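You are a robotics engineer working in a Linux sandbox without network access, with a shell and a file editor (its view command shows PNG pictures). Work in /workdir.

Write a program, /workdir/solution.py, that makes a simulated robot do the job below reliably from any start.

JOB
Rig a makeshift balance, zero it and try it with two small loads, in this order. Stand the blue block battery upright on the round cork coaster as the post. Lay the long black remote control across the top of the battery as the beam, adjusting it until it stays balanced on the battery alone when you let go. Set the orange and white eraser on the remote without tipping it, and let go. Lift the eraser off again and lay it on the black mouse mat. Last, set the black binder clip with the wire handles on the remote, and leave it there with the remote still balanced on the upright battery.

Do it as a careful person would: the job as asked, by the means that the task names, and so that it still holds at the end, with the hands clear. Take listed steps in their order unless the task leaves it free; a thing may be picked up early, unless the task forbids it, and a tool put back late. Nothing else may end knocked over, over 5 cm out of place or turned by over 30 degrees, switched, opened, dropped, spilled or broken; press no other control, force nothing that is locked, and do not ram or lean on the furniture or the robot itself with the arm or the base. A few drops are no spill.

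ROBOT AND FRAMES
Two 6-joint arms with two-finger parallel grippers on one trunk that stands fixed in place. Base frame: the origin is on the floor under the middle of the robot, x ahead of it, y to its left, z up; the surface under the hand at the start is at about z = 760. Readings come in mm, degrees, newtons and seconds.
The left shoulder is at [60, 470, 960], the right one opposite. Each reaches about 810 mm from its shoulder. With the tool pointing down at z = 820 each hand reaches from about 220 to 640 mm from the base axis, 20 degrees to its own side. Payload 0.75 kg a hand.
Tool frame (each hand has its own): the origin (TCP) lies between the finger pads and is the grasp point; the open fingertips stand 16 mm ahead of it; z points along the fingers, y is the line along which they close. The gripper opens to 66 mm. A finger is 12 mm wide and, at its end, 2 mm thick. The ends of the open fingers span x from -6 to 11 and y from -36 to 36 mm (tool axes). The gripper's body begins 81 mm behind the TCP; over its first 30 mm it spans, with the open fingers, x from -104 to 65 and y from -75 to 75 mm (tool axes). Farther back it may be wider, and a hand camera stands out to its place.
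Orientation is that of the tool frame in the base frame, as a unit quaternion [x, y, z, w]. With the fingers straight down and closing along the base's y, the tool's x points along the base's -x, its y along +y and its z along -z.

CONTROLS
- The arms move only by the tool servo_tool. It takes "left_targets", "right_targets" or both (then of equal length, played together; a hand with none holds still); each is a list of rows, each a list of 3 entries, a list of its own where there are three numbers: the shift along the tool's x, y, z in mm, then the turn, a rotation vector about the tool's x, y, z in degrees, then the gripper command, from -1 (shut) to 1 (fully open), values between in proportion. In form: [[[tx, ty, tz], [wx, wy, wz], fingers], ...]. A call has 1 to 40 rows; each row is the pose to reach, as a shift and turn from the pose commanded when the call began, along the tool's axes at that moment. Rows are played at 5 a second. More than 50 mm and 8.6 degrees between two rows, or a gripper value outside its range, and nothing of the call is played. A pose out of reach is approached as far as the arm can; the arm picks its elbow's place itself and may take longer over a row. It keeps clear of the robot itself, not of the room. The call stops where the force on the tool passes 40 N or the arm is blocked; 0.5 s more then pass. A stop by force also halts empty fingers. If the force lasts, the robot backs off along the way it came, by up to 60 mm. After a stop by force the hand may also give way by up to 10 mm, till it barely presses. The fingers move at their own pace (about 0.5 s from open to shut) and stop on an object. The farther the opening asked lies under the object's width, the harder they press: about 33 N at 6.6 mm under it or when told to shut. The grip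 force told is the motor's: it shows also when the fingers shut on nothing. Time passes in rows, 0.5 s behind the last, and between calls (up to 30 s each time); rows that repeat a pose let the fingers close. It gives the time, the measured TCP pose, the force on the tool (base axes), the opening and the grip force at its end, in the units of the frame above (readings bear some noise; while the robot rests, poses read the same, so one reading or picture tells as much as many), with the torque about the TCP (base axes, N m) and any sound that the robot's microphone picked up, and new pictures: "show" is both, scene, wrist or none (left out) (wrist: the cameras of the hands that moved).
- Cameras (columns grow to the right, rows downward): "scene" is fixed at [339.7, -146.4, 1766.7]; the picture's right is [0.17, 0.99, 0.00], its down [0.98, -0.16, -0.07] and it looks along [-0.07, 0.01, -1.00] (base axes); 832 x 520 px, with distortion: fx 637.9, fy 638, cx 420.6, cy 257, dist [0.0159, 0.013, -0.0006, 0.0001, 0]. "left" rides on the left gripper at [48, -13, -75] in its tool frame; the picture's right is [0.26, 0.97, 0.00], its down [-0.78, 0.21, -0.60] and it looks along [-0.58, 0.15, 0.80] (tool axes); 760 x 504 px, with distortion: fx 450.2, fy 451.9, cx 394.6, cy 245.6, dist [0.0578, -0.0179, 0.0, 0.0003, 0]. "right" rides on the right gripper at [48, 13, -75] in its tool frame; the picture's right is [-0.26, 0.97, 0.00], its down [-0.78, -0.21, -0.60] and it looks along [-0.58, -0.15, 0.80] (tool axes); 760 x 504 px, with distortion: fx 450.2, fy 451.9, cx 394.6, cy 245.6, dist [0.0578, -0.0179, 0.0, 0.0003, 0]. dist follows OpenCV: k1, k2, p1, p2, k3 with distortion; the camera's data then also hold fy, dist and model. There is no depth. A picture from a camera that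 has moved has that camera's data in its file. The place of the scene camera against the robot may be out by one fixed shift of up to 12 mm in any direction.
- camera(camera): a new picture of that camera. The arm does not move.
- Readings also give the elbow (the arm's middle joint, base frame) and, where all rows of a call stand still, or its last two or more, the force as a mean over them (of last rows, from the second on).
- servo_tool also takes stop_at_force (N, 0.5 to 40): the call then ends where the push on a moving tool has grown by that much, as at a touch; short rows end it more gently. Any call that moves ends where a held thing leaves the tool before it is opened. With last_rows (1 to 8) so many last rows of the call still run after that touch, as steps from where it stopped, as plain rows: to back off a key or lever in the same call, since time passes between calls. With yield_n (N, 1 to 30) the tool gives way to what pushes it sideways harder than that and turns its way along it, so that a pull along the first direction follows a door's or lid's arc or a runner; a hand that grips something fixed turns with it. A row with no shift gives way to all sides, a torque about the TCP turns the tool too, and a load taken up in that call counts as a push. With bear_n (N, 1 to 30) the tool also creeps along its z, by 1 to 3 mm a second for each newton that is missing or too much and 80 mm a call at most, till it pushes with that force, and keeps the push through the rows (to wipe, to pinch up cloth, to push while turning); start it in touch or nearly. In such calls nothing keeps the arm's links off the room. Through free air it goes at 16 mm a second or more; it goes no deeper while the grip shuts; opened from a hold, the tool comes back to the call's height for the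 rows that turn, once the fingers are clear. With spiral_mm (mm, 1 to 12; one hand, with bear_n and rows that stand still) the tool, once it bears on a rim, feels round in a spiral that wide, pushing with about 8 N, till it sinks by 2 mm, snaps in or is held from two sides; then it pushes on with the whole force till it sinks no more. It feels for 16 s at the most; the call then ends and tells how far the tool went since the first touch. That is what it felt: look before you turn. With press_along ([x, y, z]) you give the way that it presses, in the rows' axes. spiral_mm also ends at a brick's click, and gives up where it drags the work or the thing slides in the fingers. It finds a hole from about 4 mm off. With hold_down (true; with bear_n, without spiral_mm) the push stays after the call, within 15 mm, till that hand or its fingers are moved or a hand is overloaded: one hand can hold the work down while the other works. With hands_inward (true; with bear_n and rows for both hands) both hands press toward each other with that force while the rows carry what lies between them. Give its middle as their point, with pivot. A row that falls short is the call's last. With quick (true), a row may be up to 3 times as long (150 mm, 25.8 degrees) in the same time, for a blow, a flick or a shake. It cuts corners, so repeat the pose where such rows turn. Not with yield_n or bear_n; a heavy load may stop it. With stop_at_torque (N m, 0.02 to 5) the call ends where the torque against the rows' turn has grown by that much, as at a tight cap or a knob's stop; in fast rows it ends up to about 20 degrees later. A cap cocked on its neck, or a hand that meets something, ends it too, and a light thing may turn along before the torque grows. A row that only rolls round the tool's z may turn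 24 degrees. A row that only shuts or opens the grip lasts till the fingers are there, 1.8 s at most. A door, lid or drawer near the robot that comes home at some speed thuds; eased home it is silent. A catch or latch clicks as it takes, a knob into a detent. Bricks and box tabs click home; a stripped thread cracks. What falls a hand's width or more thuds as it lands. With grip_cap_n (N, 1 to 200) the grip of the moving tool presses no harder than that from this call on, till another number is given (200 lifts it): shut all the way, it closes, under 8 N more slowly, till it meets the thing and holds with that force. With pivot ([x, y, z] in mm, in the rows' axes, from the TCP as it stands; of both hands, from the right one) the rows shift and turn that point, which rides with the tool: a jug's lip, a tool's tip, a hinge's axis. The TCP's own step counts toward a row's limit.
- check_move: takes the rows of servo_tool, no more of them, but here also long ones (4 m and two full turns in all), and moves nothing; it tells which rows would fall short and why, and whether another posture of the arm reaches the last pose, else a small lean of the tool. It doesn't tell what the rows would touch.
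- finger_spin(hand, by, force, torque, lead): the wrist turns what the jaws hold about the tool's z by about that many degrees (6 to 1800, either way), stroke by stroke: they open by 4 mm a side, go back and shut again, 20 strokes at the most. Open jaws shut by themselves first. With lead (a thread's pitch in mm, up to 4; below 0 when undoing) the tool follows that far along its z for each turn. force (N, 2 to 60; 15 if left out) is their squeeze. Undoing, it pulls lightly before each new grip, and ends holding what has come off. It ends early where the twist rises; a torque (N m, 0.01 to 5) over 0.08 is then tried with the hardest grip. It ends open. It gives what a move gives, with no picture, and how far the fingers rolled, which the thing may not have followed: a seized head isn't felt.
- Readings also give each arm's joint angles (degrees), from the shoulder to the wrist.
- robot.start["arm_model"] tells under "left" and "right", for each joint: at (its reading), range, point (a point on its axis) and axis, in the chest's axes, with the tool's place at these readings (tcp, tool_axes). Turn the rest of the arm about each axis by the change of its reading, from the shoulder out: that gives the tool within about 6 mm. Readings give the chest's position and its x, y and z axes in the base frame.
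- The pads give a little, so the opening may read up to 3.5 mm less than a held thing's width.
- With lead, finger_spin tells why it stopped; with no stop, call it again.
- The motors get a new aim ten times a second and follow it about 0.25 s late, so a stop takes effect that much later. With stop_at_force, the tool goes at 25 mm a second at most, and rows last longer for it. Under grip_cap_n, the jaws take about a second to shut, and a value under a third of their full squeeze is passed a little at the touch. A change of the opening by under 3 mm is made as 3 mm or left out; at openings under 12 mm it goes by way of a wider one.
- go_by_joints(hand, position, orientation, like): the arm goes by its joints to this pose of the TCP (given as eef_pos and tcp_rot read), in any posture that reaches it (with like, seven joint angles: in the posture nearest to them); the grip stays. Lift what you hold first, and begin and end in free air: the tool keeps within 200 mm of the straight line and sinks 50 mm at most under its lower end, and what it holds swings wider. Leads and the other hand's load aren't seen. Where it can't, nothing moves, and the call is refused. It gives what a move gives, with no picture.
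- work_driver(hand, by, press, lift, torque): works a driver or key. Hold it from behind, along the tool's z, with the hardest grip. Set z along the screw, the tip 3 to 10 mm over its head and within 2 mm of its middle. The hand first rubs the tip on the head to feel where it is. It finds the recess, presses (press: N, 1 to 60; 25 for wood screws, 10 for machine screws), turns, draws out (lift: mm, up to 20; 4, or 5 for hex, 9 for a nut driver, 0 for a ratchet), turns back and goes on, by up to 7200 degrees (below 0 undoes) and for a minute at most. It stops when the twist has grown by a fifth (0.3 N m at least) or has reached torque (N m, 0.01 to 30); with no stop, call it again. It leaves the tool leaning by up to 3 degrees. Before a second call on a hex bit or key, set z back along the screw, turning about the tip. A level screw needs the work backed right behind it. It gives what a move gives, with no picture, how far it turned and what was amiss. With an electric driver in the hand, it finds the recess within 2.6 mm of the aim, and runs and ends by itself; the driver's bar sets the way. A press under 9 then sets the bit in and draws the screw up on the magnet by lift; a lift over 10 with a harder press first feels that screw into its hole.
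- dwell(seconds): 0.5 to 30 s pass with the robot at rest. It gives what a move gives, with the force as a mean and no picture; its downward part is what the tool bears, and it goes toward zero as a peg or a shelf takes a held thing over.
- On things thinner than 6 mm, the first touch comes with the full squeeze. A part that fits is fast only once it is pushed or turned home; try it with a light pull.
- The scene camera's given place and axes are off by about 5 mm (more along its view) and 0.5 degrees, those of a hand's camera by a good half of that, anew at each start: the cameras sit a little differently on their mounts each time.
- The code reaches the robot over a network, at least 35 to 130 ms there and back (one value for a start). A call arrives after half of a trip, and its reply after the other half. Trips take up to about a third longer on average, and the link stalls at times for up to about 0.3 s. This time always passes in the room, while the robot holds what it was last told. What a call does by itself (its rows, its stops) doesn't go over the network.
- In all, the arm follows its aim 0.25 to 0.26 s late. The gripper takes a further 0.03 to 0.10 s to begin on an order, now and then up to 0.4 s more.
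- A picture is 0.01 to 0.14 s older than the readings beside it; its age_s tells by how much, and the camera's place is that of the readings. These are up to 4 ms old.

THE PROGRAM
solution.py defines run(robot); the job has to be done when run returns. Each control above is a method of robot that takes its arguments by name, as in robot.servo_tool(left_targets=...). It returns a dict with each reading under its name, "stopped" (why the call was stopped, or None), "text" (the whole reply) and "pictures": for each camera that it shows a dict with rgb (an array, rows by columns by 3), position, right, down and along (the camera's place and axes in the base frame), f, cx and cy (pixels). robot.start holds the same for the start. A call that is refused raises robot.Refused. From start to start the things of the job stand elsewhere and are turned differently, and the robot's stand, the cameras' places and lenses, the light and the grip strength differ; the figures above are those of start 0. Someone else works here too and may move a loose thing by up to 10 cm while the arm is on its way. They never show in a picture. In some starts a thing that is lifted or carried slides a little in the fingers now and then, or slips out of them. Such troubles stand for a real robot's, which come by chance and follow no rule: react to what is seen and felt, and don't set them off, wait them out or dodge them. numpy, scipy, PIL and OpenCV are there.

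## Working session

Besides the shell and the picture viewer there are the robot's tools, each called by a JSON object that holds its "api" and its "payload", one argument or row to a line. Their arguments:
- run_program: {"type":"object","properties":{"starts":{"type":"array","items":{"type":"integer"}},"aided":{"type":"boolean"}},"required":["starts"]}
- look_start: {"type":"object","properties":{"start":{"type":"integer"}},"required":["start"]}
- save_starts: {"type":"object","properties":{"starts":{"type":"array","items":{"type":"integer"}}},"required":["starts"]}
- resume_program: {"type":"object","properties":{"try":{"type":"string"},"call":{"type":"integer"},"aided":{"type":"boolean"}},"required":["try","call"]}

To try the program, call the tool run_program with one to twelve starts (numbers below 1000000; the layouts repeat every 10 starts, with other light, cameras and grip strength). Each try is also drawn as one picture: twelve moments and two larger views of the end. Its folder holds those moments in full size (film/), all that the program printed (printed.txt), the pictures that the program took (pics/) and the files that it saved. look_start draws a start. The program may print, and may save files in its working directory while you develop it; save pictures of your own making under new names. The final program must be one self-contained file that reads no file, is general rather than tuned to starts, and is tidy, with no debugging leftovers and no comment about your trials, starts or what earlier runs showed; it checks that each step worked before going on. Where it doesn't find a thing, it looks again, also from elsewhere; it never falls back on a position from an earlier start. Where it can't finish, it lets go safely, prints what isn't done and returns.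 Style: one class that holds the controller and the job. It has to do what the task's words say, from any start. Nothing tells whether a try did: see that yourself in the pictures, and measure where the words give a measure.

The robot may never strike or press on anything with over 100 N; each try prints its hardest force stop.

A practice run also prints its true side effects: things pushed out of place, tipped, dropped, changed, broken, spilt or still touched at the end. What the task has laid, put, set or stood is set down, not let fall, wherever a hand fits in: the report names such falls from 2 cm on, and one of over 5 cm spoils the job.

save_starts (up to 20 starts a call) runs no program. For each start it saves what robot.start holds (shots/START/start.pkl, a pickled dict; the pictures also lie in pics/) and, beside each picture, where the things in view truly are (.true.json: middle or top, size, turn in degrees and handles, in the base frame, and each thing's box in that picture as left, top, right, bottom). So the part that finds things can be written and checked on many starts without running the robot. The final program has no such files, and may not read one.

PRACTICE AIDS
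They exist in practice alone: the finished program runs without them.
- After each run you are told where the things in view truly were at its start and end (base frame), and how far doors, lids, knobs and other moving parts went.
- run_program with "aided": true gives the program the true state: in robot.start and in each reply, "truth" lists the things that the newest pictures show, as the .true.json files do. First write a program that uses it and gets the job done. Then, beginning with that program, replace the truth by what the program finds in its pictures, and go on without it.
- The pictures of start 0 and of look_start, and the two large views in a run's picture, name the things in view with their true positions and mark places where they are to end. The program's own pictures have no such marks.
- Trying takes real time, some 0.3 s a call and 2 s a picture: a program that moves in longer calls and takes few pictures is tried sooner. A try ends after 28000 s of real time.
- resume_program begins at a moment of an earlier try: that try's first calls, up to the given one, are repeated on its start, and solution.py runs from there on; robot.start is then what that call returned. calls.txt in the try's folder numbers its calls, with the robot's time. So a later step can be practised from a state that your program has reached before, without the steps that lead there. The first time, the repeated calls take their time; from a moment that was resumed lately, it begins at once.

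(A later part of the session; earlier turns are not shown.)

```bash
cd /workdir; ls; ls dev runs; wc -l dev/*.py; cat dev/base.py dev/kin.py
```

```text
dev
pics
runs
shots
solution.py
start0
dev:
base.py
base2.py
base3.py
e1.py
e2.py
e3.py
e4.py
e5.py
e6.py
e7.py
e8.py
errfit.py
fing.py
gt.py
kin.py
lag.py
mkres.py
mont.py
vis0.py

runs:
002_start0
003_start5
004_start0
004_start7
005_start0
006_start0
006_start13
006_start7
007_start0
008_start0
009_start0
010_start0
   46 dev/base.py
   43 dev/base2.py
   23 dev/base3.py
   22 dev/e1.py
   20 dev/e2.py
   24 dev/e3.py
   30 dev/e4.py
   20 dev/e5.py
   34 dev/e6.py
   11 dev/e7.py
   15 dev/e8.py
   26 dev/errfit.py
   42 dev/fing.py
   86 dev/gt.py
   21 dev/kin.py
   13 dev/lag.py
   10 dev/mkres.py
   10 dev/mont.py
   46 dev/vis0.py
  542 total
import numpy as np, pickle, time
from scipy.spatial.transform import Rotation as Rot

SH={'left':np.array([60,470,960.]),'right':np.array([60,-470,960.])}
def orient(heading, lean=0.):
    """heading: direction (deg) in which the camera looks; lean>0 tips the fingers that way."""
    R0=np.diag([-1.,1,-1])
    return Rot.from_euler('z',heading,degrees=True).as_matrix()@Rot.from_euler('y',-lean,degrees=True).as_matrix()@R0
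def radial(h,p):
    d=np.array(p[:2])-SH[h][:2]; return np.degrees(np.arctan2(d[1],d[0]))
class X:
    def __init__(s,robot):
        s.r=robot; s.last=dict(robot.start); s.log=[]
        s.grip={'left':1.,'right':1.}
        s.cmd={h:s.pose(h) for h in SH}
        s.rec('start',robot.start)
    def pose(s,h):
        return np.array(s.last[h+'_eef_pos'],float),Rot.from_quat(s.last[h+'_tcp_rot']).as_matrix()
    def rec(s,tag,o):
        s.last.update(o)
        d={k:v for k,v in o.items()}
        d['tag']=tag; d['cmd']={h:(s.cmd[h][0].copy(),s.cmd[h][1].copy()) for h in SH}
        s.log.append(d)
    def move(s,h,p,R=None,grip=None,step=25,astep=6,hold=0,tag='',**kw):
        p0,R0=s.cmd[h]; p=np.array(p,float)
        if R is None: R=R0
        if grip is not None: s.grip[h]=grip
        d=R0.T@(p-p0); w=Rot.from_matrix(R0.T@R).as_rotvec(degrees=True)
        n=int(max(1,np.ceil(np.linalg.norm(d)/step),np.ceil(np.linalg.norm(w)/astep)))
        rows=[[list(d*k/n),list(w*k/n),s.grip[h]] for k in range(1,n+1)]
        rows+= [rows[-1]]*hold
        o=s.r.servo_tool(**{h+'_targets':rows},**kw)
        s.cmd[h]=(p,R)
        s.rec(tag,o)
        pm,Rm=s.pose(h)
        print(tag,h,'t',o['clock'],'cmd',p.round(1),'err',(pm-p).round(1),Rot.from_matrix(Rm@R.T).as_rotvec(degrees=True).round(1),'F',o[h+'_contact_force'],'gap',o[h+'_finger_gap'],o[h+'_grip_force'],'q',o[h+'_joint angles'],o['stopped'] or '')
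        return o
    def cam(s,c,tag=''):
        o=s.r.camera(camera=c); s.rec(tag,o); return o
    def save(s):
        pickle.dump(s.log,open('log.pkl','wb'))
def truth(o,name):
    t=o['truth']
    if isinstance(t,dict): t=t.get('things',t)
    for x in t:
        if x['name']==name: return x
import numpy as np, pickle
from scipy.spatial.transform import Rotation as Rot
class Kin:
    def __init__(s,m,chest):
        J=[0,1,3,4,5,6]; s.J=J
        s.at=np.array(m['at'])[J]; s.pt=np.array(m['point'])[J]+chest; s.ax=np.array(m['axis'])[J]; s.ax/=np.linalg.norm(s.ax,axis=1)[:,None]
        s.tcp=np.array(m['tcp'])+chest; u,_,v=np.linalg.svd(np.array(m['tool_axes']).T); s.R=u@v
    def fk(s,q):
        R=np.eye(3); t=np.zeros(3); P=[];A=[]
        for k in range(6):
            P.append(R@s.pt[k]+t); A.append(R@s.ax[k])
            r=Rot.from_rotvec(s.ax[k]*(q[k]-s.at[k]),degrees=True).as_matrix()
            t=t+R@(s.pt[k]-r@s.pt[k]); R=R@r
        return R@s.tcp+t,R@s.R,np.array(P),np.array(A)
    def ik(s,p,R,q):
        q=np.array(q,float)
        for i in range(20):
            p0,R0,P,A=s.fk(q); e=np.r_[Rot.from_matrix(R@R0.T).as_rotvec()*200,p-p0]
            J=np.r_[A.T*200,np.cross(A,p0-P).T]
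            q+=np.degrees(np.linalg.solve(J.T@J+np.eye(6)*1,J.T@e))
        return q
```

```bash
cd /workdir; cat dev/base2.py dev/base3.py dev/vis0.py dev/gt.py
```

```text
CAL={0:{'right':[-0.39,-0.3,0.18,1.92,-0.83,-0.22, 4,0,-2],'left':[-0.81,-0.52,0.96,2.83,-1.36,-0.2, 4,-1,-2]},
     7:{'right':[0.53,-0.29,0.47,-1.46,-0.74,-2.72, 3,0,-1.5],'left':[0.61,-0.18,0.25,-0.71,-1.71,0.26, 4,-1,-2.5]}}
class Y(X):
    def __init__(s,robot,cal):
        s.f=open('trace.txt','w')
        X.__init__(s,robot); s.cal={h:np.array(v) for h,v in cal.items()}
        s.K={h:Kin(robot.start['arm_model'][h],np.array(robot.start['chest position'])) for h in SH}
    def q(s,h): return np.array(s.last[h+'_joint angles'])[[0,1,3,4,5,6]]
    def corr(s,h,q,p,R):
        p0,R0,_,_=s.K[h].fk(q); p1,R1,_,_=s.K[h].fk(q+s.cal[h][:6]); D=R1@R0.T
        return p1+D@(p-p0)+D@R@s.cal[h][6:],D@R
    def true(s,h): return s.corr(h,s.q(h),*s.pose(h))
    def inv(s,h,p,R):
        q=s.K[h].ik(p-R@s.cal[h][6:],R,s.q(h)+s.cal[h][:6])-s.cal[h][:6]
        return s.K[h].fk(q)[:2]
    def raw(s,h,p,R=None,grip=None,step=25,astep=6,hold=0,tag='',**kw):
        p0,R0=s.cmd[h]; p=np.array(p,float)
        if R is None: R=R0
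        if grip is not None: s.grip[h]=grip/33.-1
        d=R0.T@(p-p0); w=Rot.from_matrix(R0.T@R).as_rotvec(degrees=True)
        n=int(max(1,np.ceil(np.linalg.norm(d)/step),np.ceil(np.linalg.norm(w)/astep)))
        rows=[[list(d*k/n),list(w*k/n),s.grip[h]] for k in range(1,n+1)]
        rows+= [rows[-1]]*hold
        o=s.r.servo_tool(**{h+'_targets':rows},**kw)
        s.cmd[h]=(p,R); s.rec(tag,o)
        pm,Rm=s.pose(h)
        print(tag,h,'t',o['clock'],'true',s.true(h)[0].round(1),'lag',(pm-p).round(1),'F',o[h+'_contact_force'],'gap',o[h+'_finger_gap'],o[h+'_grip_force'],o['stopped'] or '',o.get('sound',''),file=s.f,flush=True)
        return o
    def go(s,h,p,R,tol=None,n=8,**kw):
        p=np.array(p,float); pr,Rr=s.inv(h,p,R)
        if tol is None: return s.raw(h,pr,Rr,**kw)
        for i in range(n):
            pt,Rt=s.true(h); e=p-pt; w=Rot.from_matrix(R@Rt.T).as_rotvec(degrees=True)
            if np.linalg.norm(e)<tol and np.linalg.norm(w)<.5: break
            g=1 if i==0 else .8
            s.raw(h,s.cmd[h][0]+g*e,Rot.from_rotvec(g*w,degrees=True).as_matrix()@s.cmd[h][1],hold=1,**kw)
    def fingers(s,h,w,hold=3,**kw): return s.raw(h,*s.cmd[h],grip=w,hold=hold,**kw)
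    def see(s,c,names):
        o=s.cam(c,'see'); out=[]
        for n in names:
            t=truth(o,n); out.append(t)
            print('   ',n,t and (t['centre'],t['yaw'],t['tilt'],t['foot_top_z']),file=s.f,flush=True)
        return out
class Z(Y):
    def __init__(s,robot,cal):
        Y.__init__(s,robot,cal); s.hi={h:.3 for h in SH}; s.lo={h:-1.7 for h in SH}
    def qm(s,h): return s.K[h].ik(*s.pose(h),s.q(h))
    def jraw(s,h,q,**kw):
        o=s.raw(h,*s.K[h].fk(q)[:2],**kw)
        if o['stopped']: s.cmd[h]=s.pose(h)
    def step(s,h,p,R,**kw):
        K=s.K[h]; qm=s.qm(h); qc=K.ik(*s.cmd[h],qm); qd=K.ik(*s.inv(h,np.array(p,float),R),qm); e=qd-qm
        off=np.clip(qc-qm,-1,1); off[abs(e)>3]*=.3
        if e[1]>.06: off[1]=s.hi[h]
        elif e[1]<-.06: off[1]=s.lo[h]
        else: off[1]=np.clip((qc-qm)[1],s.lo[h]+.3,s.hi[h]-.3)
        s.jraw(h,qd+off,**dict(dict(hold=2),**kw))
        q1=s.qm(h); o=(qd+off-q1)[1]
        if e[1]>.06: s.hi[h]=o
        elif e[1]<-.06: s.lo[h]=o
    def fine(s,h,p,R,tol=1.,n=8,**kw):
        for i in range(n):
            pt,Rt=s.true(h); w=Rot.from_matrix(R@Rt.T).magnitude()*57.3
            if np.linalg.norm(p-pt)<tol and w<.6: break
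            s.step(h,p,R,**kw)
        print('   fine',i,(s.true(h)[0]-p).round(1),file=s.f,flush=True)
import numpy as np, cv2, pickle
from scipy.spatial.transform import Rotation as Rot
class Cam:
    def __init__(s,p):
        s.rgb=p['rgb']; s.t=np.array(p['position'],float)
        R=np.stack([p['right'],p['down'],p['along']],1).astype(float)
        u,_,v=np.linalg.svd(R); s.R=u@v
        s.f=np.array([p['f'],p.get('fy',p['f'])]); s.c=np.array([p['cx'],p['cy']]); s.k=np.array(p['dist'],float)
        s.K=np.array([[s.f[0],0,s.c[0]],[0,s.f[1],s.c[1]],[0,0,1]])
    def proj(s,P,R=None,t=None):
        R=s.R if R is None else R; t=s.t if t is None else t
        Q=(np.asarray(P,float)-t)@R; z=np.maximum(Q[...,2],1); x=Q[...,0]/z; y=Q[...,1]/z
        r2=np.minimum(x*x+y*y,2.); k=s.k; d=1+k[0]*r2+k[1]*r2*r2+k[4]*r2**3
        return np.stack([x*d+2*k[2]*x*y+k[3]*(r2+2*x*x), y*d+k[2]*(r2+2*y*y)+2*k[3]*x*y],-1)*s.f+s.c
    def rays(s,uv):
        n=cv2.undistortPoints(np.asarray(uv,float).reshape(-1,1,2),s.K,s.k).reshape(-1,2)
        return np.c_[n,np.ones(len(n))]@s.R.T
    def onz(s,uv,z):
        d=s.rays(uv); return s.t+d*((z-s.t[2])/d[:,2])[:,None]
def rrect(a,b,r,n=8,m=20):
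    P=[]
    for k,(sx,sy) in enumerate([(1,1),(-1,1),(-1,-1),(1,-1)]):
        t=np.linspace(0,np.pi/2,n)+k*np.pi/2
        P.append(np.c_[sx*(a/2-r)+r*np.cos(t),sy*(b/2-r)+r*np.sin(t)])
    out=[]
    for k in range(4):
        out.append(P[k]); p=P[k][-1]; q=P[(k+1)%4][0]
        if np.linalg.norm(p-q)>1e-6: out.append(np.linspace(p,q,m+2)[1:-1])
    return np.vstack(out)
def outline(t,z,r):
    P=rrect(t['size'][0],t['size'][1],r); a=np.radians(t['yaw'])
    P=P@np.array([[np.cos(a),np.sin(a)],[-np.sin(a),np.cos(a)]])+t['centre'][:2]
    return np.c_[P,np.full(len(P),z)]
RAD={'block battery':2.5,'coaster':50,'remote control':12,'eraser':1,'mouse mat':20,'binder clip':0.1}
def draw(cam,things):
    im=cv2.cvtColor(cam.rgb,cv2.COLOR_RGB2BGR).copy()
    for t in things:
        if t['name'] in RAD:
            for z in t['foot_top_z']:
                P=outline(t,z,RAD[t['name']]); ok=((P-cam.t)@cam.R[:,2])>20
                uv=cam.proj(P)
                for i in range(len(P)):
                    if ok[i] and ok[i-1]: cv2.line(im,tuple((uv[i-1]*16).astype(int)),tuple((uv[i]*16).astype(int)),(0,255,0),1,cv2.LINE_AA,4)
        if 'box' in t and t['name'] in RAD:
            b=t['box']; cv2.rectangle(im,tuple(b[:2]),tuple(b[2:]),(255,0,255),1)
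    return im
import sys; sys.path.insert(0,'/workdir/dev')
from vis0 import *; from mont import mont
from scipy.optimize import least_squares
from scipy.ndimage import map_coordinates, gaussian_filter1d
FING={'left':[[(0,118),(256,100),(258,170),(70,504),(0,504)],[(542,175),(517,215),(582,504),(760,504),(760,280)]],
      'right':[[(238,172),(262,210),(188,504),(0,504),(0,280)],[(522,95),(760,105),(760,504),(718,504),(522,145)]]}
def fmask(h):
    m=np.ones((504,760),np.uint8)
    for p in FING[h]: cv2.fillPoly(m,[np.array(p)],0)
    return cv2.erode(m,np.ones((11,11),np.uint8),borderValue=0)
def model(T,mp):
    """points, outward directions"""
    out=[]
    m=T['mouse mat']; t=dict(m); t['centre']=[m['centre'][0]+mp[0],m['centre'][1]+mp[1]]; t['yaw']=m['yaw']+mp[2]; t['size']=[320+mp[3],274+mp[4]]
    P=rrect(t['size'][0],t['size'][1],mp[5],8,60); a=np.radians(t['yaw'])
    P=P@np.array([[np.cos(a),np.sin(a)],[-np.sin(a),np.cos(a)]])+t['centre'][:2]
    out.append((np.c_[P,np.full(len(P),763.)],1))
    c=T['coaster']['centre']; a=np.linspace(0,2*np.pi,150,endpoint=False)
    out.append((np.c_[c[0]+mp[6]*np.cos(a),c[1]+mp[6]*np.sin(a),a*0+769],-1))
    Ps=[];Ts=[];S=[]
    for P,s in out:
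        t=np.roll(P,-1,0)-np.roll(P,1,0); t/=np.linalg.norm(t,axis=1)[:,None]
        Ps.append(P);Ts.append(t);S.append(np.full(len(P),s))
    return np.vstack(Ps),np.vstack(Ts),np.concatenate(S)
def pose(cam,x): return Rot.from_rotvec(x[:3],degrees=True).as_matrix()@cam.R, cam.t+x[3:]
def measure(cam,h,x,P,Tn,S,rng,feat,mask):
    R,t=pose(cam,x)
    N=np.c_[Tn[:,1],-Tn[:,0],Tn[:,2]]
    P=P.copy()
    near=np.einsum('ij,ij->i',N,t-P)>0
    dz=np.where(near&(S>0),-3.,0); P[:,2]+=dz
    uv=cam.proj(P,R,t); tg=cam.proj(P+Tn*.5,R,t)-uv; n=np.c_[tg[:,1],-tg[:,0]]; n/=np.linalg.norm(n,axis=1)[:,None]+1e-9
    n*=np.sign(np.einsum('ij,ij->i',n,cam.proj(P+N*.5,R,t)-uv))[:,None]
    ok=(((P-t)@R[:,2])>40)&(uv[:,0]>3)&(uv[:,0]<756)&(uv[:,1]>3)&(uv[:,1]<500)&(np.linalg.norm(P-t,axis=1)<480)
    ok&=~(near&(S<0))|(rng>3)
    s=np.arange(-rng-2,rng+2.1,.5); Q=uv[:,None]+s[None,:,None]*n[:,None]
    v=map_coordinates(feat,[Q[...,1],Q[...,0]],order=1,mode='nearest'); mk=map_coordinates(mask,[Q[...,1],Q[...,0]],order=0)
    g=gaussian_filter1d(v,2,axis=1,order=1)*2*S[:,None]*mk
    g[:,:4]=0; g[:,-4:]=0
    k=g.argmax(1); i=np.arange(len(P)); gm=g[i,k]; ok&=(gm>10)&(k>4)&(k<len(s)-5)
    k=np.clip(k,1,len(s)-2); a,b,c=g[i,k-1],g[i,k],g[i,k+1]; ok&=(a>0)&(c>0)
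    d=s[k]+.25*(a-c)/(a-2*b+c-1e-9)
    return ok,dz,uv+d[:,None]*n,n
def fit(cam,h,T,mp,x0,sched=(35,20,10,5,3,3)):
    P,Tn,S=model(T,mp); x=x0.copy(); feat=cam.rgb[...,0].astype(np.float32); mask=fmask(h)
    for rng in sched:
        ok,dz,q,n=measure(cam,h,x,P,Tn,S,rng,feat,mask); Pk=(P+np.outer(dz,[0,0,1]))[ok]
        f=lambda x:np.r_[np.einsum('ij,ij->i',cam.proj(Pk,*pose(cam,x))-q[ok],n[ok]),(x-x0)/[2,2,2,8,8,8]*rng/8]
        r=least_squares(f,x,loss='cauchy',f_scale=rng/8); x=r.x
    return x,(ok,dz,q,n),r
def things(L):
    T={}
    for d in L:
        for t in d.get('truth',[]): T[t['name']]=t
    return T
if __name__=='__main__':
    for run in sys.argv[1:]:
        L=pickle.load(open(run+'/log.pkl','rb')); T=things(L)
        mp=np.array([0,0,0,0,0,20,50.]); V=[(d,h,Cam(d['pictures'][h])) for d in L[1:] for h in('left','right') if h in d.get('pictures',{})]
        X=[np.zeros(6) for v in V]
        for it in range(3):
            M=[]
            for i,(d,h,cam) in enumerate(V):
                x0=np.zeros(6)
                if it:
                    Y=[np.r_[v[2].R.T@X[j][:3],v[2].R.T@X[j][3:]] for j,v in enumerate(V) if v[1]==h]; y=np.median(Y,0); x0=np.r_[cam.R@y[:3],cam.R@y[3:]]
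                x,m,r=fit(cam,h,T,mp,x0,(35,20,10,5,3,3) if not it else (16,10,5,3,3)); M.append((x,m,r))
            X=[m[0] for m in M]
            def F(z):
                P,_,_=model(T,np.r_[z[:6],50]); o=[]
                for i,(d,h,cam) in enumerate(V):
                    ok,dz,q,n=M[i][1]; o.append(np.einsum('ij,ij->i',cam.proj((P+np.outer(dz,[0,0,1]))[ok],*pose(cam,z[6+6*i:12+6*i]))-q[ok],n[ok])); o.append((z[6+6*i:12+6*i]-X[i])*.05)
                return np.concatenate(o)
            if it<2:
                from scipy.sparse import lil_matrix
                ns=[m[1][0].sum()+6 for m in M]; Sp=lil_matrix((sum(ns),6+6*len(V))); Sp[:,:6]=1; k=0
                for i,n_ in enumerate(ns): Sp[k:k+n_,6+6*i:12+6*i]=1; k+=n_
                r=least_squares(F,np.r_[mp[:6],np.ravel(X)],jac_sparsity=Sp,loss='cauchy',f_scale=.5,max_nfev=25,x_scale='jac'); mp[:6]=r.x[:6]; print('mat',mp.round(2))
        out=[]
        for (d,h,cam),(x,m,r) in zip(V,M):
            cov=np.linalg.inv(r.jac.T@r.jac)*.3**2
            Rt=Rot.from_quat(d[h+'_tcp_rot']).as_matrix(); p=np.array(d[h+'_eef_pos']); dR=Rot.from_rotvec(x[:3],degrees=True).as_matrix()
            dp=cam.t+x[3:]+dR@(p-cam.t)-p
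            print(d['tag'],'n',m[0].sum(),'med %.2f'%np.median(abs(r.fun)),'rot',x[:3].round(1),'tool',(Rt.T@x[:3]).round(1),'dTCP',dp.round(1),'sd',np.sqrt(np.diag(cov))[3:].max().round(2))
            out.append(dict(tag=d['tag'],h=h,x=x,cov=cov,q=d[h+'_joint angles'],p=p,R=Rt,ct=cam.t,cR=cam.R,cmd=d['cmd'][h],med=np.median(abs(r.fun))))
        pickle.dump(out,open(run+'/gt.pkl','wb'))
```

```bash
cd /workdir; cat dev/errfit.py dev/fing.py dev/mkres.py dev/mont.py
```

```text
import sys; sys.path.insert(0,'/workdir/dev')
from kin import *
np.set_printoptions(suppress=True,linewidth=170,precision=2)
for run in sys.argv[1:]:
    L=pickle.load(open(run+'/log.pkl','rb')); G=pickle.load(open(run+'/gt.pkl','rb'))
    for h in('right','left'):
        K=Kin(L[0]['arm_model'][h],np.array(L[0]['chest position']))
        rows={k:[] for k in ['off','mount','grav','dir','base']}; Y=[];W=[];fe=[];prev=None
        for g in G:
            if g['h']!=h: continue
            q=np.array(g['q'])[K.J]; p,R,P,A=K.fk(q); fe.append(np.r_[p-g['p'],Rot.from_matrix(R@g['R'].T).as_rotvec(degrees=True)])
            J=np.r_[A.T,np.cross(A,g['ct']-P).T*np.pi/180]
            ms=[(P[1]+P[2])/2,(P[2]+P[4])/2,P[4]*.5+p*.5]; m=[.8,.8,.9]
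            tau=np.array([sum(m[i]*A[k]@np.cross(ms[i]-P[k],[0,0,-9.81e-3]) for i in range(3) if k<=[1,2,5][i]) for k in range(6)])
            sg=np.zeros(6) if prev is None else np.tanh((q-prev)/1.); prev=q
            rows['off'].append(J); rows['mount'].append(np.kron(np.eye(2),g['R'])); rows['grav'].append((J*tau)[:,1:5]); rows['dir'].append(J*sg)
            rows['base'].append(np.block([[np.eye(3),np.zeros((3,3))],[np.cross(np.eye(3),g['ct']-P[1]).T*np.pi/180,np.eye(3)]]))
            Y.append(g['x']); W.append(np.linalg.cholesky(np.linalg.inv(g['cov']+np.diag([.03]*3+[.1]*3)**2)).T)
        print(run,h,'fk err max',abs(np.array(fe)).max(0))
        Y=np.array(Y); pri={'off':[3]*6,'mount':[.3]*3+[2]*3,'grav':[1]*4,'dir':[.5]*6,'base':[.5]*3+[3]*3}
        for use in (['off','mount'],['off','mount','grav'],['off','mount','dir'],['off','mount','grav','dir'],['off','mount','grav','dir','base']):
            A=np.concatenate([np.array(rows[k]) for k in use],2); pr=np.concatenate([pri[k] for k in use])
            Aw=np.vstack([w@a for w,a in zip(W,A)]+[np.diag(1/pr)]); yw=np.concatenate([w@y for w,y in zip(W,Y)]+[pr*0])
            z=np.linalg.lstsq(Aw,yw,rcond=None)[0]; r=Y-A@z
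            print('  ',use,'rms',r.std(0),'chi %.1f'%np.sqrt(np.mean((Aw@z-yw)**2)))
            if len(use)in(2,4): print('      ',z)
import sys; sys.path.insert(0,'/workdir/dev')
from vis0 import *; from mont import mont
from scipy.optimize import least_squares
from scipy.ndimage import map_coordinates, gaussian_filter1d
np.set_printoptions(suppress=True,linewidth=170,precision=2)
# hand-picked polylines: outer-near end, near corner, far corner, far end ; finger at -y first
PL={('0','left'):[[(0,120),(252,107),(249,152),(60,503)],[(759,293),(542,181),(523,216),(581,503)]],
    ('0','right'):[[(0,293),(239,177),(257,214),(191,503)],[(759,112),(529,102),(530,147),(718,503)]],
    ('7','left'):[[(0,103),(250,96),(247,141),(50,503)],[(759,290),(549,171),(530,208),(592,503)]],
    ('7','right'):[[(0,325),(239,196),(257,233),(194,503)],[(759,154),(525,126),(526,171),(697,503)]]}
MT={('0','right'):[-0.11,0.02,-0.09,-0.71,1.44,-3.55],('0','left'):[-0.22,-0.34,-0.03,2.37,-2.11,-4.87],('7','right'):[-0.24,0.18,-0.07,2.67,2.73,-2.96],('7','left'):[-0.25,-0.31,0.04,-1.43,-1.79,-3.49]}
D=[]
for (s,h),pl in PL.items():
    L=pickle.load(open(f'runs/004_start{s}/log.pkl','rb')); S=[];M=[]
    for d in L:
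        if h in d.get('pictures',{}):
            c=Cam(d['pictures'][h]); R=Rot.from_quat(d[h+'_tcp_rot']).as_matrix(); p=np.array(d[h+'_eef_pos'])
            S.append(c.rgb); M.append(np.r_[R.T@(c.t-p),Rot.from_matrix(R.T@c.R).as_rotvec(degrees=True)])
    im=np.std(np.array(S,np.float32)[...,0],0); im=np.mean(np.array(S,np.float32)[...,0],0); m=np.mean(M,0); c.t=m[:3]; c.R=Rot.from_rotvec(m[3:],degrees=True).as_matrix()
    for f,line in enumerate(pl):
        line=np.array(line,float); cen=line.mean(0)
        for e in range(3):
            a,b=line[e],line[e+1]; n=np.array([(b-a)[1],-(b-a)[0]]); n/=np.linalg.norm(n); n*=np.sign(n@(a-cen))
            uv=np.linspace(a,b,32 if e!=1 else 14)[2:-2]; ss=np.arange(-6,6.1,.25); Q=uv[:,None]+ss[None,:,None]*n
            g=gaussian_filter1d(map_coordinates(im,[Q[...,1],Q[...,0]],order=1,mode='nearest'),3,axis=1,order=1)*4
            k=g.argmax(1); ok=g.max(1)>3; q=(uv+ss[k][:,None]*n)[ok]
            if len(q): D.append((s,h,f,e,c,q,L[0][h+'_finger_gap']))
keys=list(PL)
def F(z,show=False):
    o=[]; xn,xf,A1,A2,B1=z[:5]; 
    for s,h,f,e,c,q,gap in D:
        i=keys.index((s,h)); m=z[6+6*i:12+6*i]; sg=2*f-1; y=gap/2
        pts=np.array([[xn+A1,sg*(y+A2),-34],[xn,sg*y,16],[xf,sg*y,16],[xf+B1,sg*(y+z[5]),-34]])
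        R=Rot.from_rotvec(m[:3],degrees=True).as_matrix(); d=c.rays(q)@R.T; d/=np.linalg.norm(d,axis=1)[:,None]
        n=np.cross(pts[e]-c.t-m[3:],pts[e+1]-c.t-m[3:]); n/=np.linalg.norm(n); o.append(d@n*450)
        if show: print(s,h,f,e,len(q),np.median(abs(o[-1])).round(2),end=' | ')
    for i,k in enumerate(keys): o.append((z[6+6*i:12+6*i]-MT[k])*[10,10,10,.05,.05,.05])
    o.append([(xn+xf)*10,z[5]*.1])
    return np.concatenate(o)
r=least_squares(F,np.r_[6,-6,20,10,-10,0,np.ravel([MT[k] for k in keys])],loss='soft_l1',f_scale=.5)
F(r.x,True); print(); print(r.x[:6]); 
for i,k in enumerate(keys): print(k,r.x[6+6*i:12+6*i],MT[k])
import sys,pickle,base64
run,k=sys.argv[1],int(sys.argv[2])
L=pickle.load(open(run+'/log.pkl','rb')); last={}
for d in L[:k+1]: last.update({a:b for a,b in d.items() if a not in('pictures','text','truth')})
print('RES=pickle.loads(__import__("base64").b64decode(%r))'%base64.b64encode(pickle.dumps(last)))
print('''
def resume(robot,cal,grip):
    st=dict(RES); st.update(robot.start); robot.start=st
    x=Z(robot,cal); x.cmd=RES['cmd']; x.grip={h:w/33.-1 for h,w in grip.items()}; return x
''')
import sys,cv2,numpy as np
def mont(ims,out,cols=2,scale=1.):
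    h=max(i.shape[0] for i in ims); w=max(i.shape[1] for i in ims)
    ims=[cv2.copyMakeBorder(i,0,h-i.shape[0],0,w-i.shape[1],cv2.BORDER_CONSTANT) for i in ims]
    while len(ims)%cols: ims.append(np.zeros_like(ims[0]))
    m=np.vstack([np.hstack(ims[i:i+cols]) for i in range(0,len(ims),cols)])
    if scale!=1: m=cv2.resize(m,None,fx=scale,fy=scale,interpolation=cv2.INTER_AREA if scale<1 else cv2.INTER_CUBIC)
    cv2.imwrite(out,m)
if __name__=='__main__':
    mont([cv2.imread(f) for f in sys.argv[4:]],sys.argv[1],int(sys.argv[2]),float(sys.argv[3]))
```

```bash
cd /workdir; cat dev/e3.py dev/e5.py dev/e6.py dev/e7.py dev/e8.py; cat shots/0/pics/000_scene.true.json | head -c 3500; ls runs/007_start0 runs/007_start0/pics
```

```text
def run(robot):
    x=X(robot)
    T={n:np.array(truth(robot.start,n)['centre']) for n in ['block battery','coaster','remote control','eraser','binder clip']}
    c=T['coaster']; rng=np.random.default_rng(1)
    try:
        x.move('left',[280,280,1000],orient(-45),tag='park')
        x.move('right',[280,-180,1000],orient(45),tag='park',show='scene')
        for k in range(20):
            hd=rng.uniform(20,100); le=rng.uniform(0,25); z=rng.uniform(860,980)
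            aim=c[:2]+[-40,-50]+rng.uniform(-30,30,2)
            back=(z-763)*np.tan(np.radians(le+20))*.7
            p=np.r_[aim-back*np.array([np.cos(np.radians(hd)),np.sin(np.radians(hd))]),z]
            p[1]=max(p[1],c[1]-130); p[0]=max(p[0],290)
            x.move('right',p,orient(hd,le),tag=f'R{k}',show='wrist',hold=2)
        x.move('right',[270,-230,1020],orient(45),tag='park')
        for k in range(20):
            hd=rng.uniform(-100,-30); le=rng.uniform(10,32); z=rng.uniform(860,980)
            aim=c[:2]+[-40,0]+rng.uniform(-30,30,2)
            back=(z-763)*np.tan(np.radians(le+20))*.8
            p=np.r_[aim-back*np.array([np.cos(np.radians(hd)),np.sin(np.radians(hd))]),z]
            p[0]=max(p[0],290)
            x.move('left',p,orient(hd,le),tag=f'L{k}',show='wrist',hold=2)
    finally:
        x.save()
def run(robot):
    x=Y(robot,{'left':np.zeros(9),'right':np.zeros(9)})
    def jm(h,q,tag,hold=3):
        o=x.raw(h,*x.K[h].fk(q)[:2],tag=tag,hold=hold,step=50,astep=8)
        if o['stopped']: x.cmd[h]=x.pose(h)
    def ident(h,p,R):
        x.go(h,p,R,hold=3); q0=x.K[h].ik(*x.cmd[h],x.q(h))
        amp=np.array([.15,.5,.3,.2,.3,.2])
        for k in list(range(1,4))+list(range(2,-9,-1))+list(range(-7,3)):
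            jm(h,q0+amp*k,'id')
        for t in (1,2,4,8):
            x.rec('dw',robot.dwell(seconds=t))
    try:
        x.go('left',[300,180,900],orient(-80,20)); ident('left',[300,180,860],orient(-90,28))
        ident('right',[360,-120,870],orient(80,15))
        ident('right',[450,-40,880],orient(60,20))
        x.go('right',[300,-160,950],orient(45,10))
        x.go('left',[400,20,930],orient(-55,30)); ident('left',[450,-30,880],orient(-55,32))
    finally:
        x.save()
def run(robot):
    x=Z(robot,CAL[0])
    T={n:truth(robot.start,n) for n in ['block battery','coaster','remote control','eraser','binder clip']}
    c,b,r=[np.array(T[n]['centre']) for n in('coaster','block battery','remote control')]
    up=np.array([0,0,1.])
    try:
        x.go('left',[290,230,930],orient(-80,20))
        R=orient(90,10)
        x.go('right',[b[0]-40,b[1]+20,900],orient(70,10))
        g=np.array([b[0],b[1],790.])-R[:,2]*16
        x.step('right',g+up*35,R,grip=40); x.fine('right',g+up*8,R); x.fine('right',g,R)
        x.fingers('right',0,grip_cap_n=12,hold=6,show='wrist'); x.see('right',['block battery'])
        x.step('right',g+up*20,R)
        R=orient(125,10)
        g=np.array([c[0],c[1],796.])-R[:,2]*16
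        x.step('right',g+up*20,R,step=15); x.fine('right',g+up*6,R); t,=x.see('right',['block battery'])
        g=x.true('right')[0]+np.array([c[0],c[1],793])-t['centre']
        x.fine('right',g+up*2,R); x.step('right',g-up*1,R)
        x.see('right',['block battery'])
        x.fingers('right',40); x.step('right',g+up*60,R,step=10)
        x.go('right',[c[0]-120,c[1]-120,865],orient(45,20),grip=66);x.see('right',['block battery'])
        R=orient(T['remote control']['yaw']+90,30)
        g=np.array([r[0],r[1],766.5])-R[:,2]*16
        x.step('left',g+up*60,R,show='wrist'); x.fine('left',g+up*25,R,grip=60); x.see('left',['remote control']); x.fine('left',g+up*5,R); x.fine('left',g,R); x.see('left',['remote control'])
        x.fingers('left',0,grip_cap_n=15,hold=6); x.see('left',['remote control'])
        x.step('left',g+up*20,R); x.see('left',['remote control'])
        x.step('left',g+up*85,R)
        R=orient(-55,30)
        g=np.array([c[0],c[1],766.5+57])-R[:,2]*16
        x.step('left',g+up*25,R,step=15); x.fine('left',g+up*10,R); x.see('left',['remote control']); t,bb=x.see('right',['remote control','block battery'])
        g=x.true('left')[0]+np.array(bb['centre'])+up*(24+8.6)-t['centre']
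        x.fine('left',g+up*3,R,tol=.8); x.see('right',['remote control','block battery']); x.cam('scene')
    finally:
        x.save()
def run(robot):
    x=resume(robot,CAL[0],{'left':0,'right':66}); up=np.array([0,0,1.]); x.hi['left']=.7
    try:
        R=orient(-55,30); g=x.true('left')[0]
        for dz in (1,2,3,4):
            x.step('left',g-up*dz,R); x.see('right',['remote control','block battery'])
        for w in (49,52,60):
            x.fingers('left',w); x.see('right',['remote control','block battery'])
        x.rec('dw',robot.dwell(seconds=3)); x.see('right',['remote control','block battery'])
    finally:
        x.save()
def run(robot):
    x=resume(robot,CAL[0],{'left':0,'right':66}); up=np.array([0,0,1.]); x.hi['left']=.7
    try:
        R=orient(-55,30); u=np.array([np.cos(np.radians(-55)),np.sin(np.radians(-55)),0]); v=np.cross(up,u)
        t,b=x.see('right',['remote control','block battery'])
        for a,c in SEQ:
            g=x.true('left')[0]+np.array(b['centre'])+up*32.5+a*u+c*v-t['centre']
            x.step('left',g+up*8,R); x.fine('left',g+up*2.5,R,tol=.8); x.step('left',g-up*.5,R)
            x.fingers('left',52,hold=8); t,b=x.see('right',['remote control','block battery'])
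            d=np.array(t['centre'])-b['centre']; print('asked',a,c,'got',round(d@u,1),round(d@v,1),d[2],'tilt',t['tilt'],b['tilt'])
            if t['tilt']>3 or d[2]<30: break
            x.fingers('left',0,hold=6); t,b=x.see('right',['remote control','block battery'])
            x.step('left',x.true('left')[0]+up*6,R); t,b=x.see('right',['remote control','block battery'])
    finally:
        x.save()
{"time_s": 0.0, "things": [{"name": "block battery", "centre": [410.0, -180.0, 787.0], "size": [26.0, 18.0, 48.0], "yaw": -90.0, "tilt": 0, "foot_top_z": [763.0, 811.0], "box": [388, 340, 408, 357]}, {"name": "coaster", "centre": [430.0, -60.0, 766.0], "size": [100.0, 100.0, 6.0], "yaw": -90.0, "tilt": 0, "foot_top_z": [763.0, 769.0], "box": [445, 314, 511, 381]}, {"name": "remote control", "centre": [290.0, 168.0, 769.0], "size": [46.0, 175.0, 17.0], "yaw": 175.0, "tilt": 0, "foot_top_z": [760.0, 777.0], "box": [550, 214, 647, 251]}, {"name": "eraser", "centre": [330.0, -50.0, 769.0], "size": [62.0, 22.0, 12.0], "yaw": -90.0, "tilt": 0, "foot_top_z": [763.0, 775.0], "box": [452, 271, 494, 292]}, {"name": "mouse mat", "centre": [422.0, -143.0, 761.0], "size": [320.0, 274.0, 3.0], "yaw": -91.0, "tilt": 0, "foot_top_z": [760.0, 763.0], "box": [318, 250, 539, 454]}, {"name": "binder clip", "centre": [330.0, -160.0, 771.0], "size": [32.0, 53.0, 17.0], "yaw": 0.0, "tilt": 0, "foot_top_z": [763.0, 780.0], "box": [384, 284, 419, 307]}, {"name": "number pad enter key", "centre": [370.0, 47.0, 786.0], "handles": [[370.0, 47.0, 791.0]], "moves": "slides", "axis": [0.0, 0.0, -1.0], "now": -0.0, "shut_open": [0.0, 4.0]}, {"name": "number pad dot key", "centre": [360.0, 66.0, 785.0], "handles": [[360.0, 66.0, 790.0]], "moves": "slides", "axis": [0.0, 0.0, -1.0], "now": -0.0, "shut_open":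 [0.0, 4.0]}, {"name": "number pad three key", "centre": [379.0, 66.0, 786.0], "handles": [[379.0, 66.0, 792.0]], "moves": "slides", "axis": [0.0, 0.0, -1.0], "now": -0.0, "shut_open": [0.0, 4.0]}, {"name": "number pad two key", "centre": [379.0, 85.0, 786.0], "handles": [[379.0, 85.0, 792.0]], "moves": "slides", "axis": [0.0, 0.0, -1.0], "now": -0.0, "shut_open": [0.0, 4.0]}, {"name": "number pad zero key", "centre": [360.0, 95.0, 785.0], "handles": [[360.0, 95.0, 790.0]], "moves": "slides", "axis": [0.0, 0.0, -1.0], "now": -0.0, "shut_open": [0.0, 4.0], "box": [560, 277, 583, 284]}, {"name": "number pad six key", "centre": [398.0, 67.0, 787.0], "handles": [[398.0, 67.0, 793.0]], "moves": "slides", "axis": [0.0, 0.0, -1.0], "now": -0.0, "shut_open": [0.0, 4.0], "box": [551, 309, 565, 320]}, {"name": "number pad plus key", "centre": [408.0, 48.0, 788.0], "handles": [[408.0, 48.0, 793.0]], "moves": "slides", "axis": [0.0, 0.0, -1.0], "now": -0.0, "shut_open": [0.0, 4.0], "box": [538, 309, 555, 335]}, {"name": "number pad five key", "centre": [398.0, 86.0, 787.0], "handles": [[398.0, 86.0, 793.0]], "moves": "slides", "axis": [0.0, 0.0, -1.0], "now": -0.0, "shut_open": [0.0, 4.0], "box": [564, 309, 577, 318]}, {"name": "number pad one key", "centre": [379.0, 104.0, 786.0], "handles": [[379.0, 104.0, 792.0]], "moves": "slides", "axis": [0.0, 0.0, -1.0], "now": -0.0, "shut_open": [0.0, 4.0]}, {"name": "number pad nine key", "centre": [417.0, 67.0, 788.0], "handles": [[417.0, 67.0, 794.0]], "moves": "slides", "axis": [0.0, 0.0, -1.0], "now": -0.0, "shut_open": [0.0, 4.0], "box": [553, 318, 567, 332]}]}runs/007_start0:
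calls.txt
film
film.png
log.pkl
pics
printed.txt
solution.py
trace.txt

runs/007_start0/pics:
000_left.json
000_left.png
000_right.json
000_right.png
000_scene.json
000_scene.png
019_right.json
019_right.png
021_right.json
021_right.png
029_right.json
029_right.png
034_right.json
034_right.png
039_right.json
039_right.png
040_left.json
040_left.png
045_left.json
045_left.png
049_left.json
049_left.png
051_left.json
051_left.png
053_left.json
053_left.png
060_left.json
060_left.png
061_right.json
061_right.png
065_right.json
065_right.png
066_scene.json
066_scene.png
```

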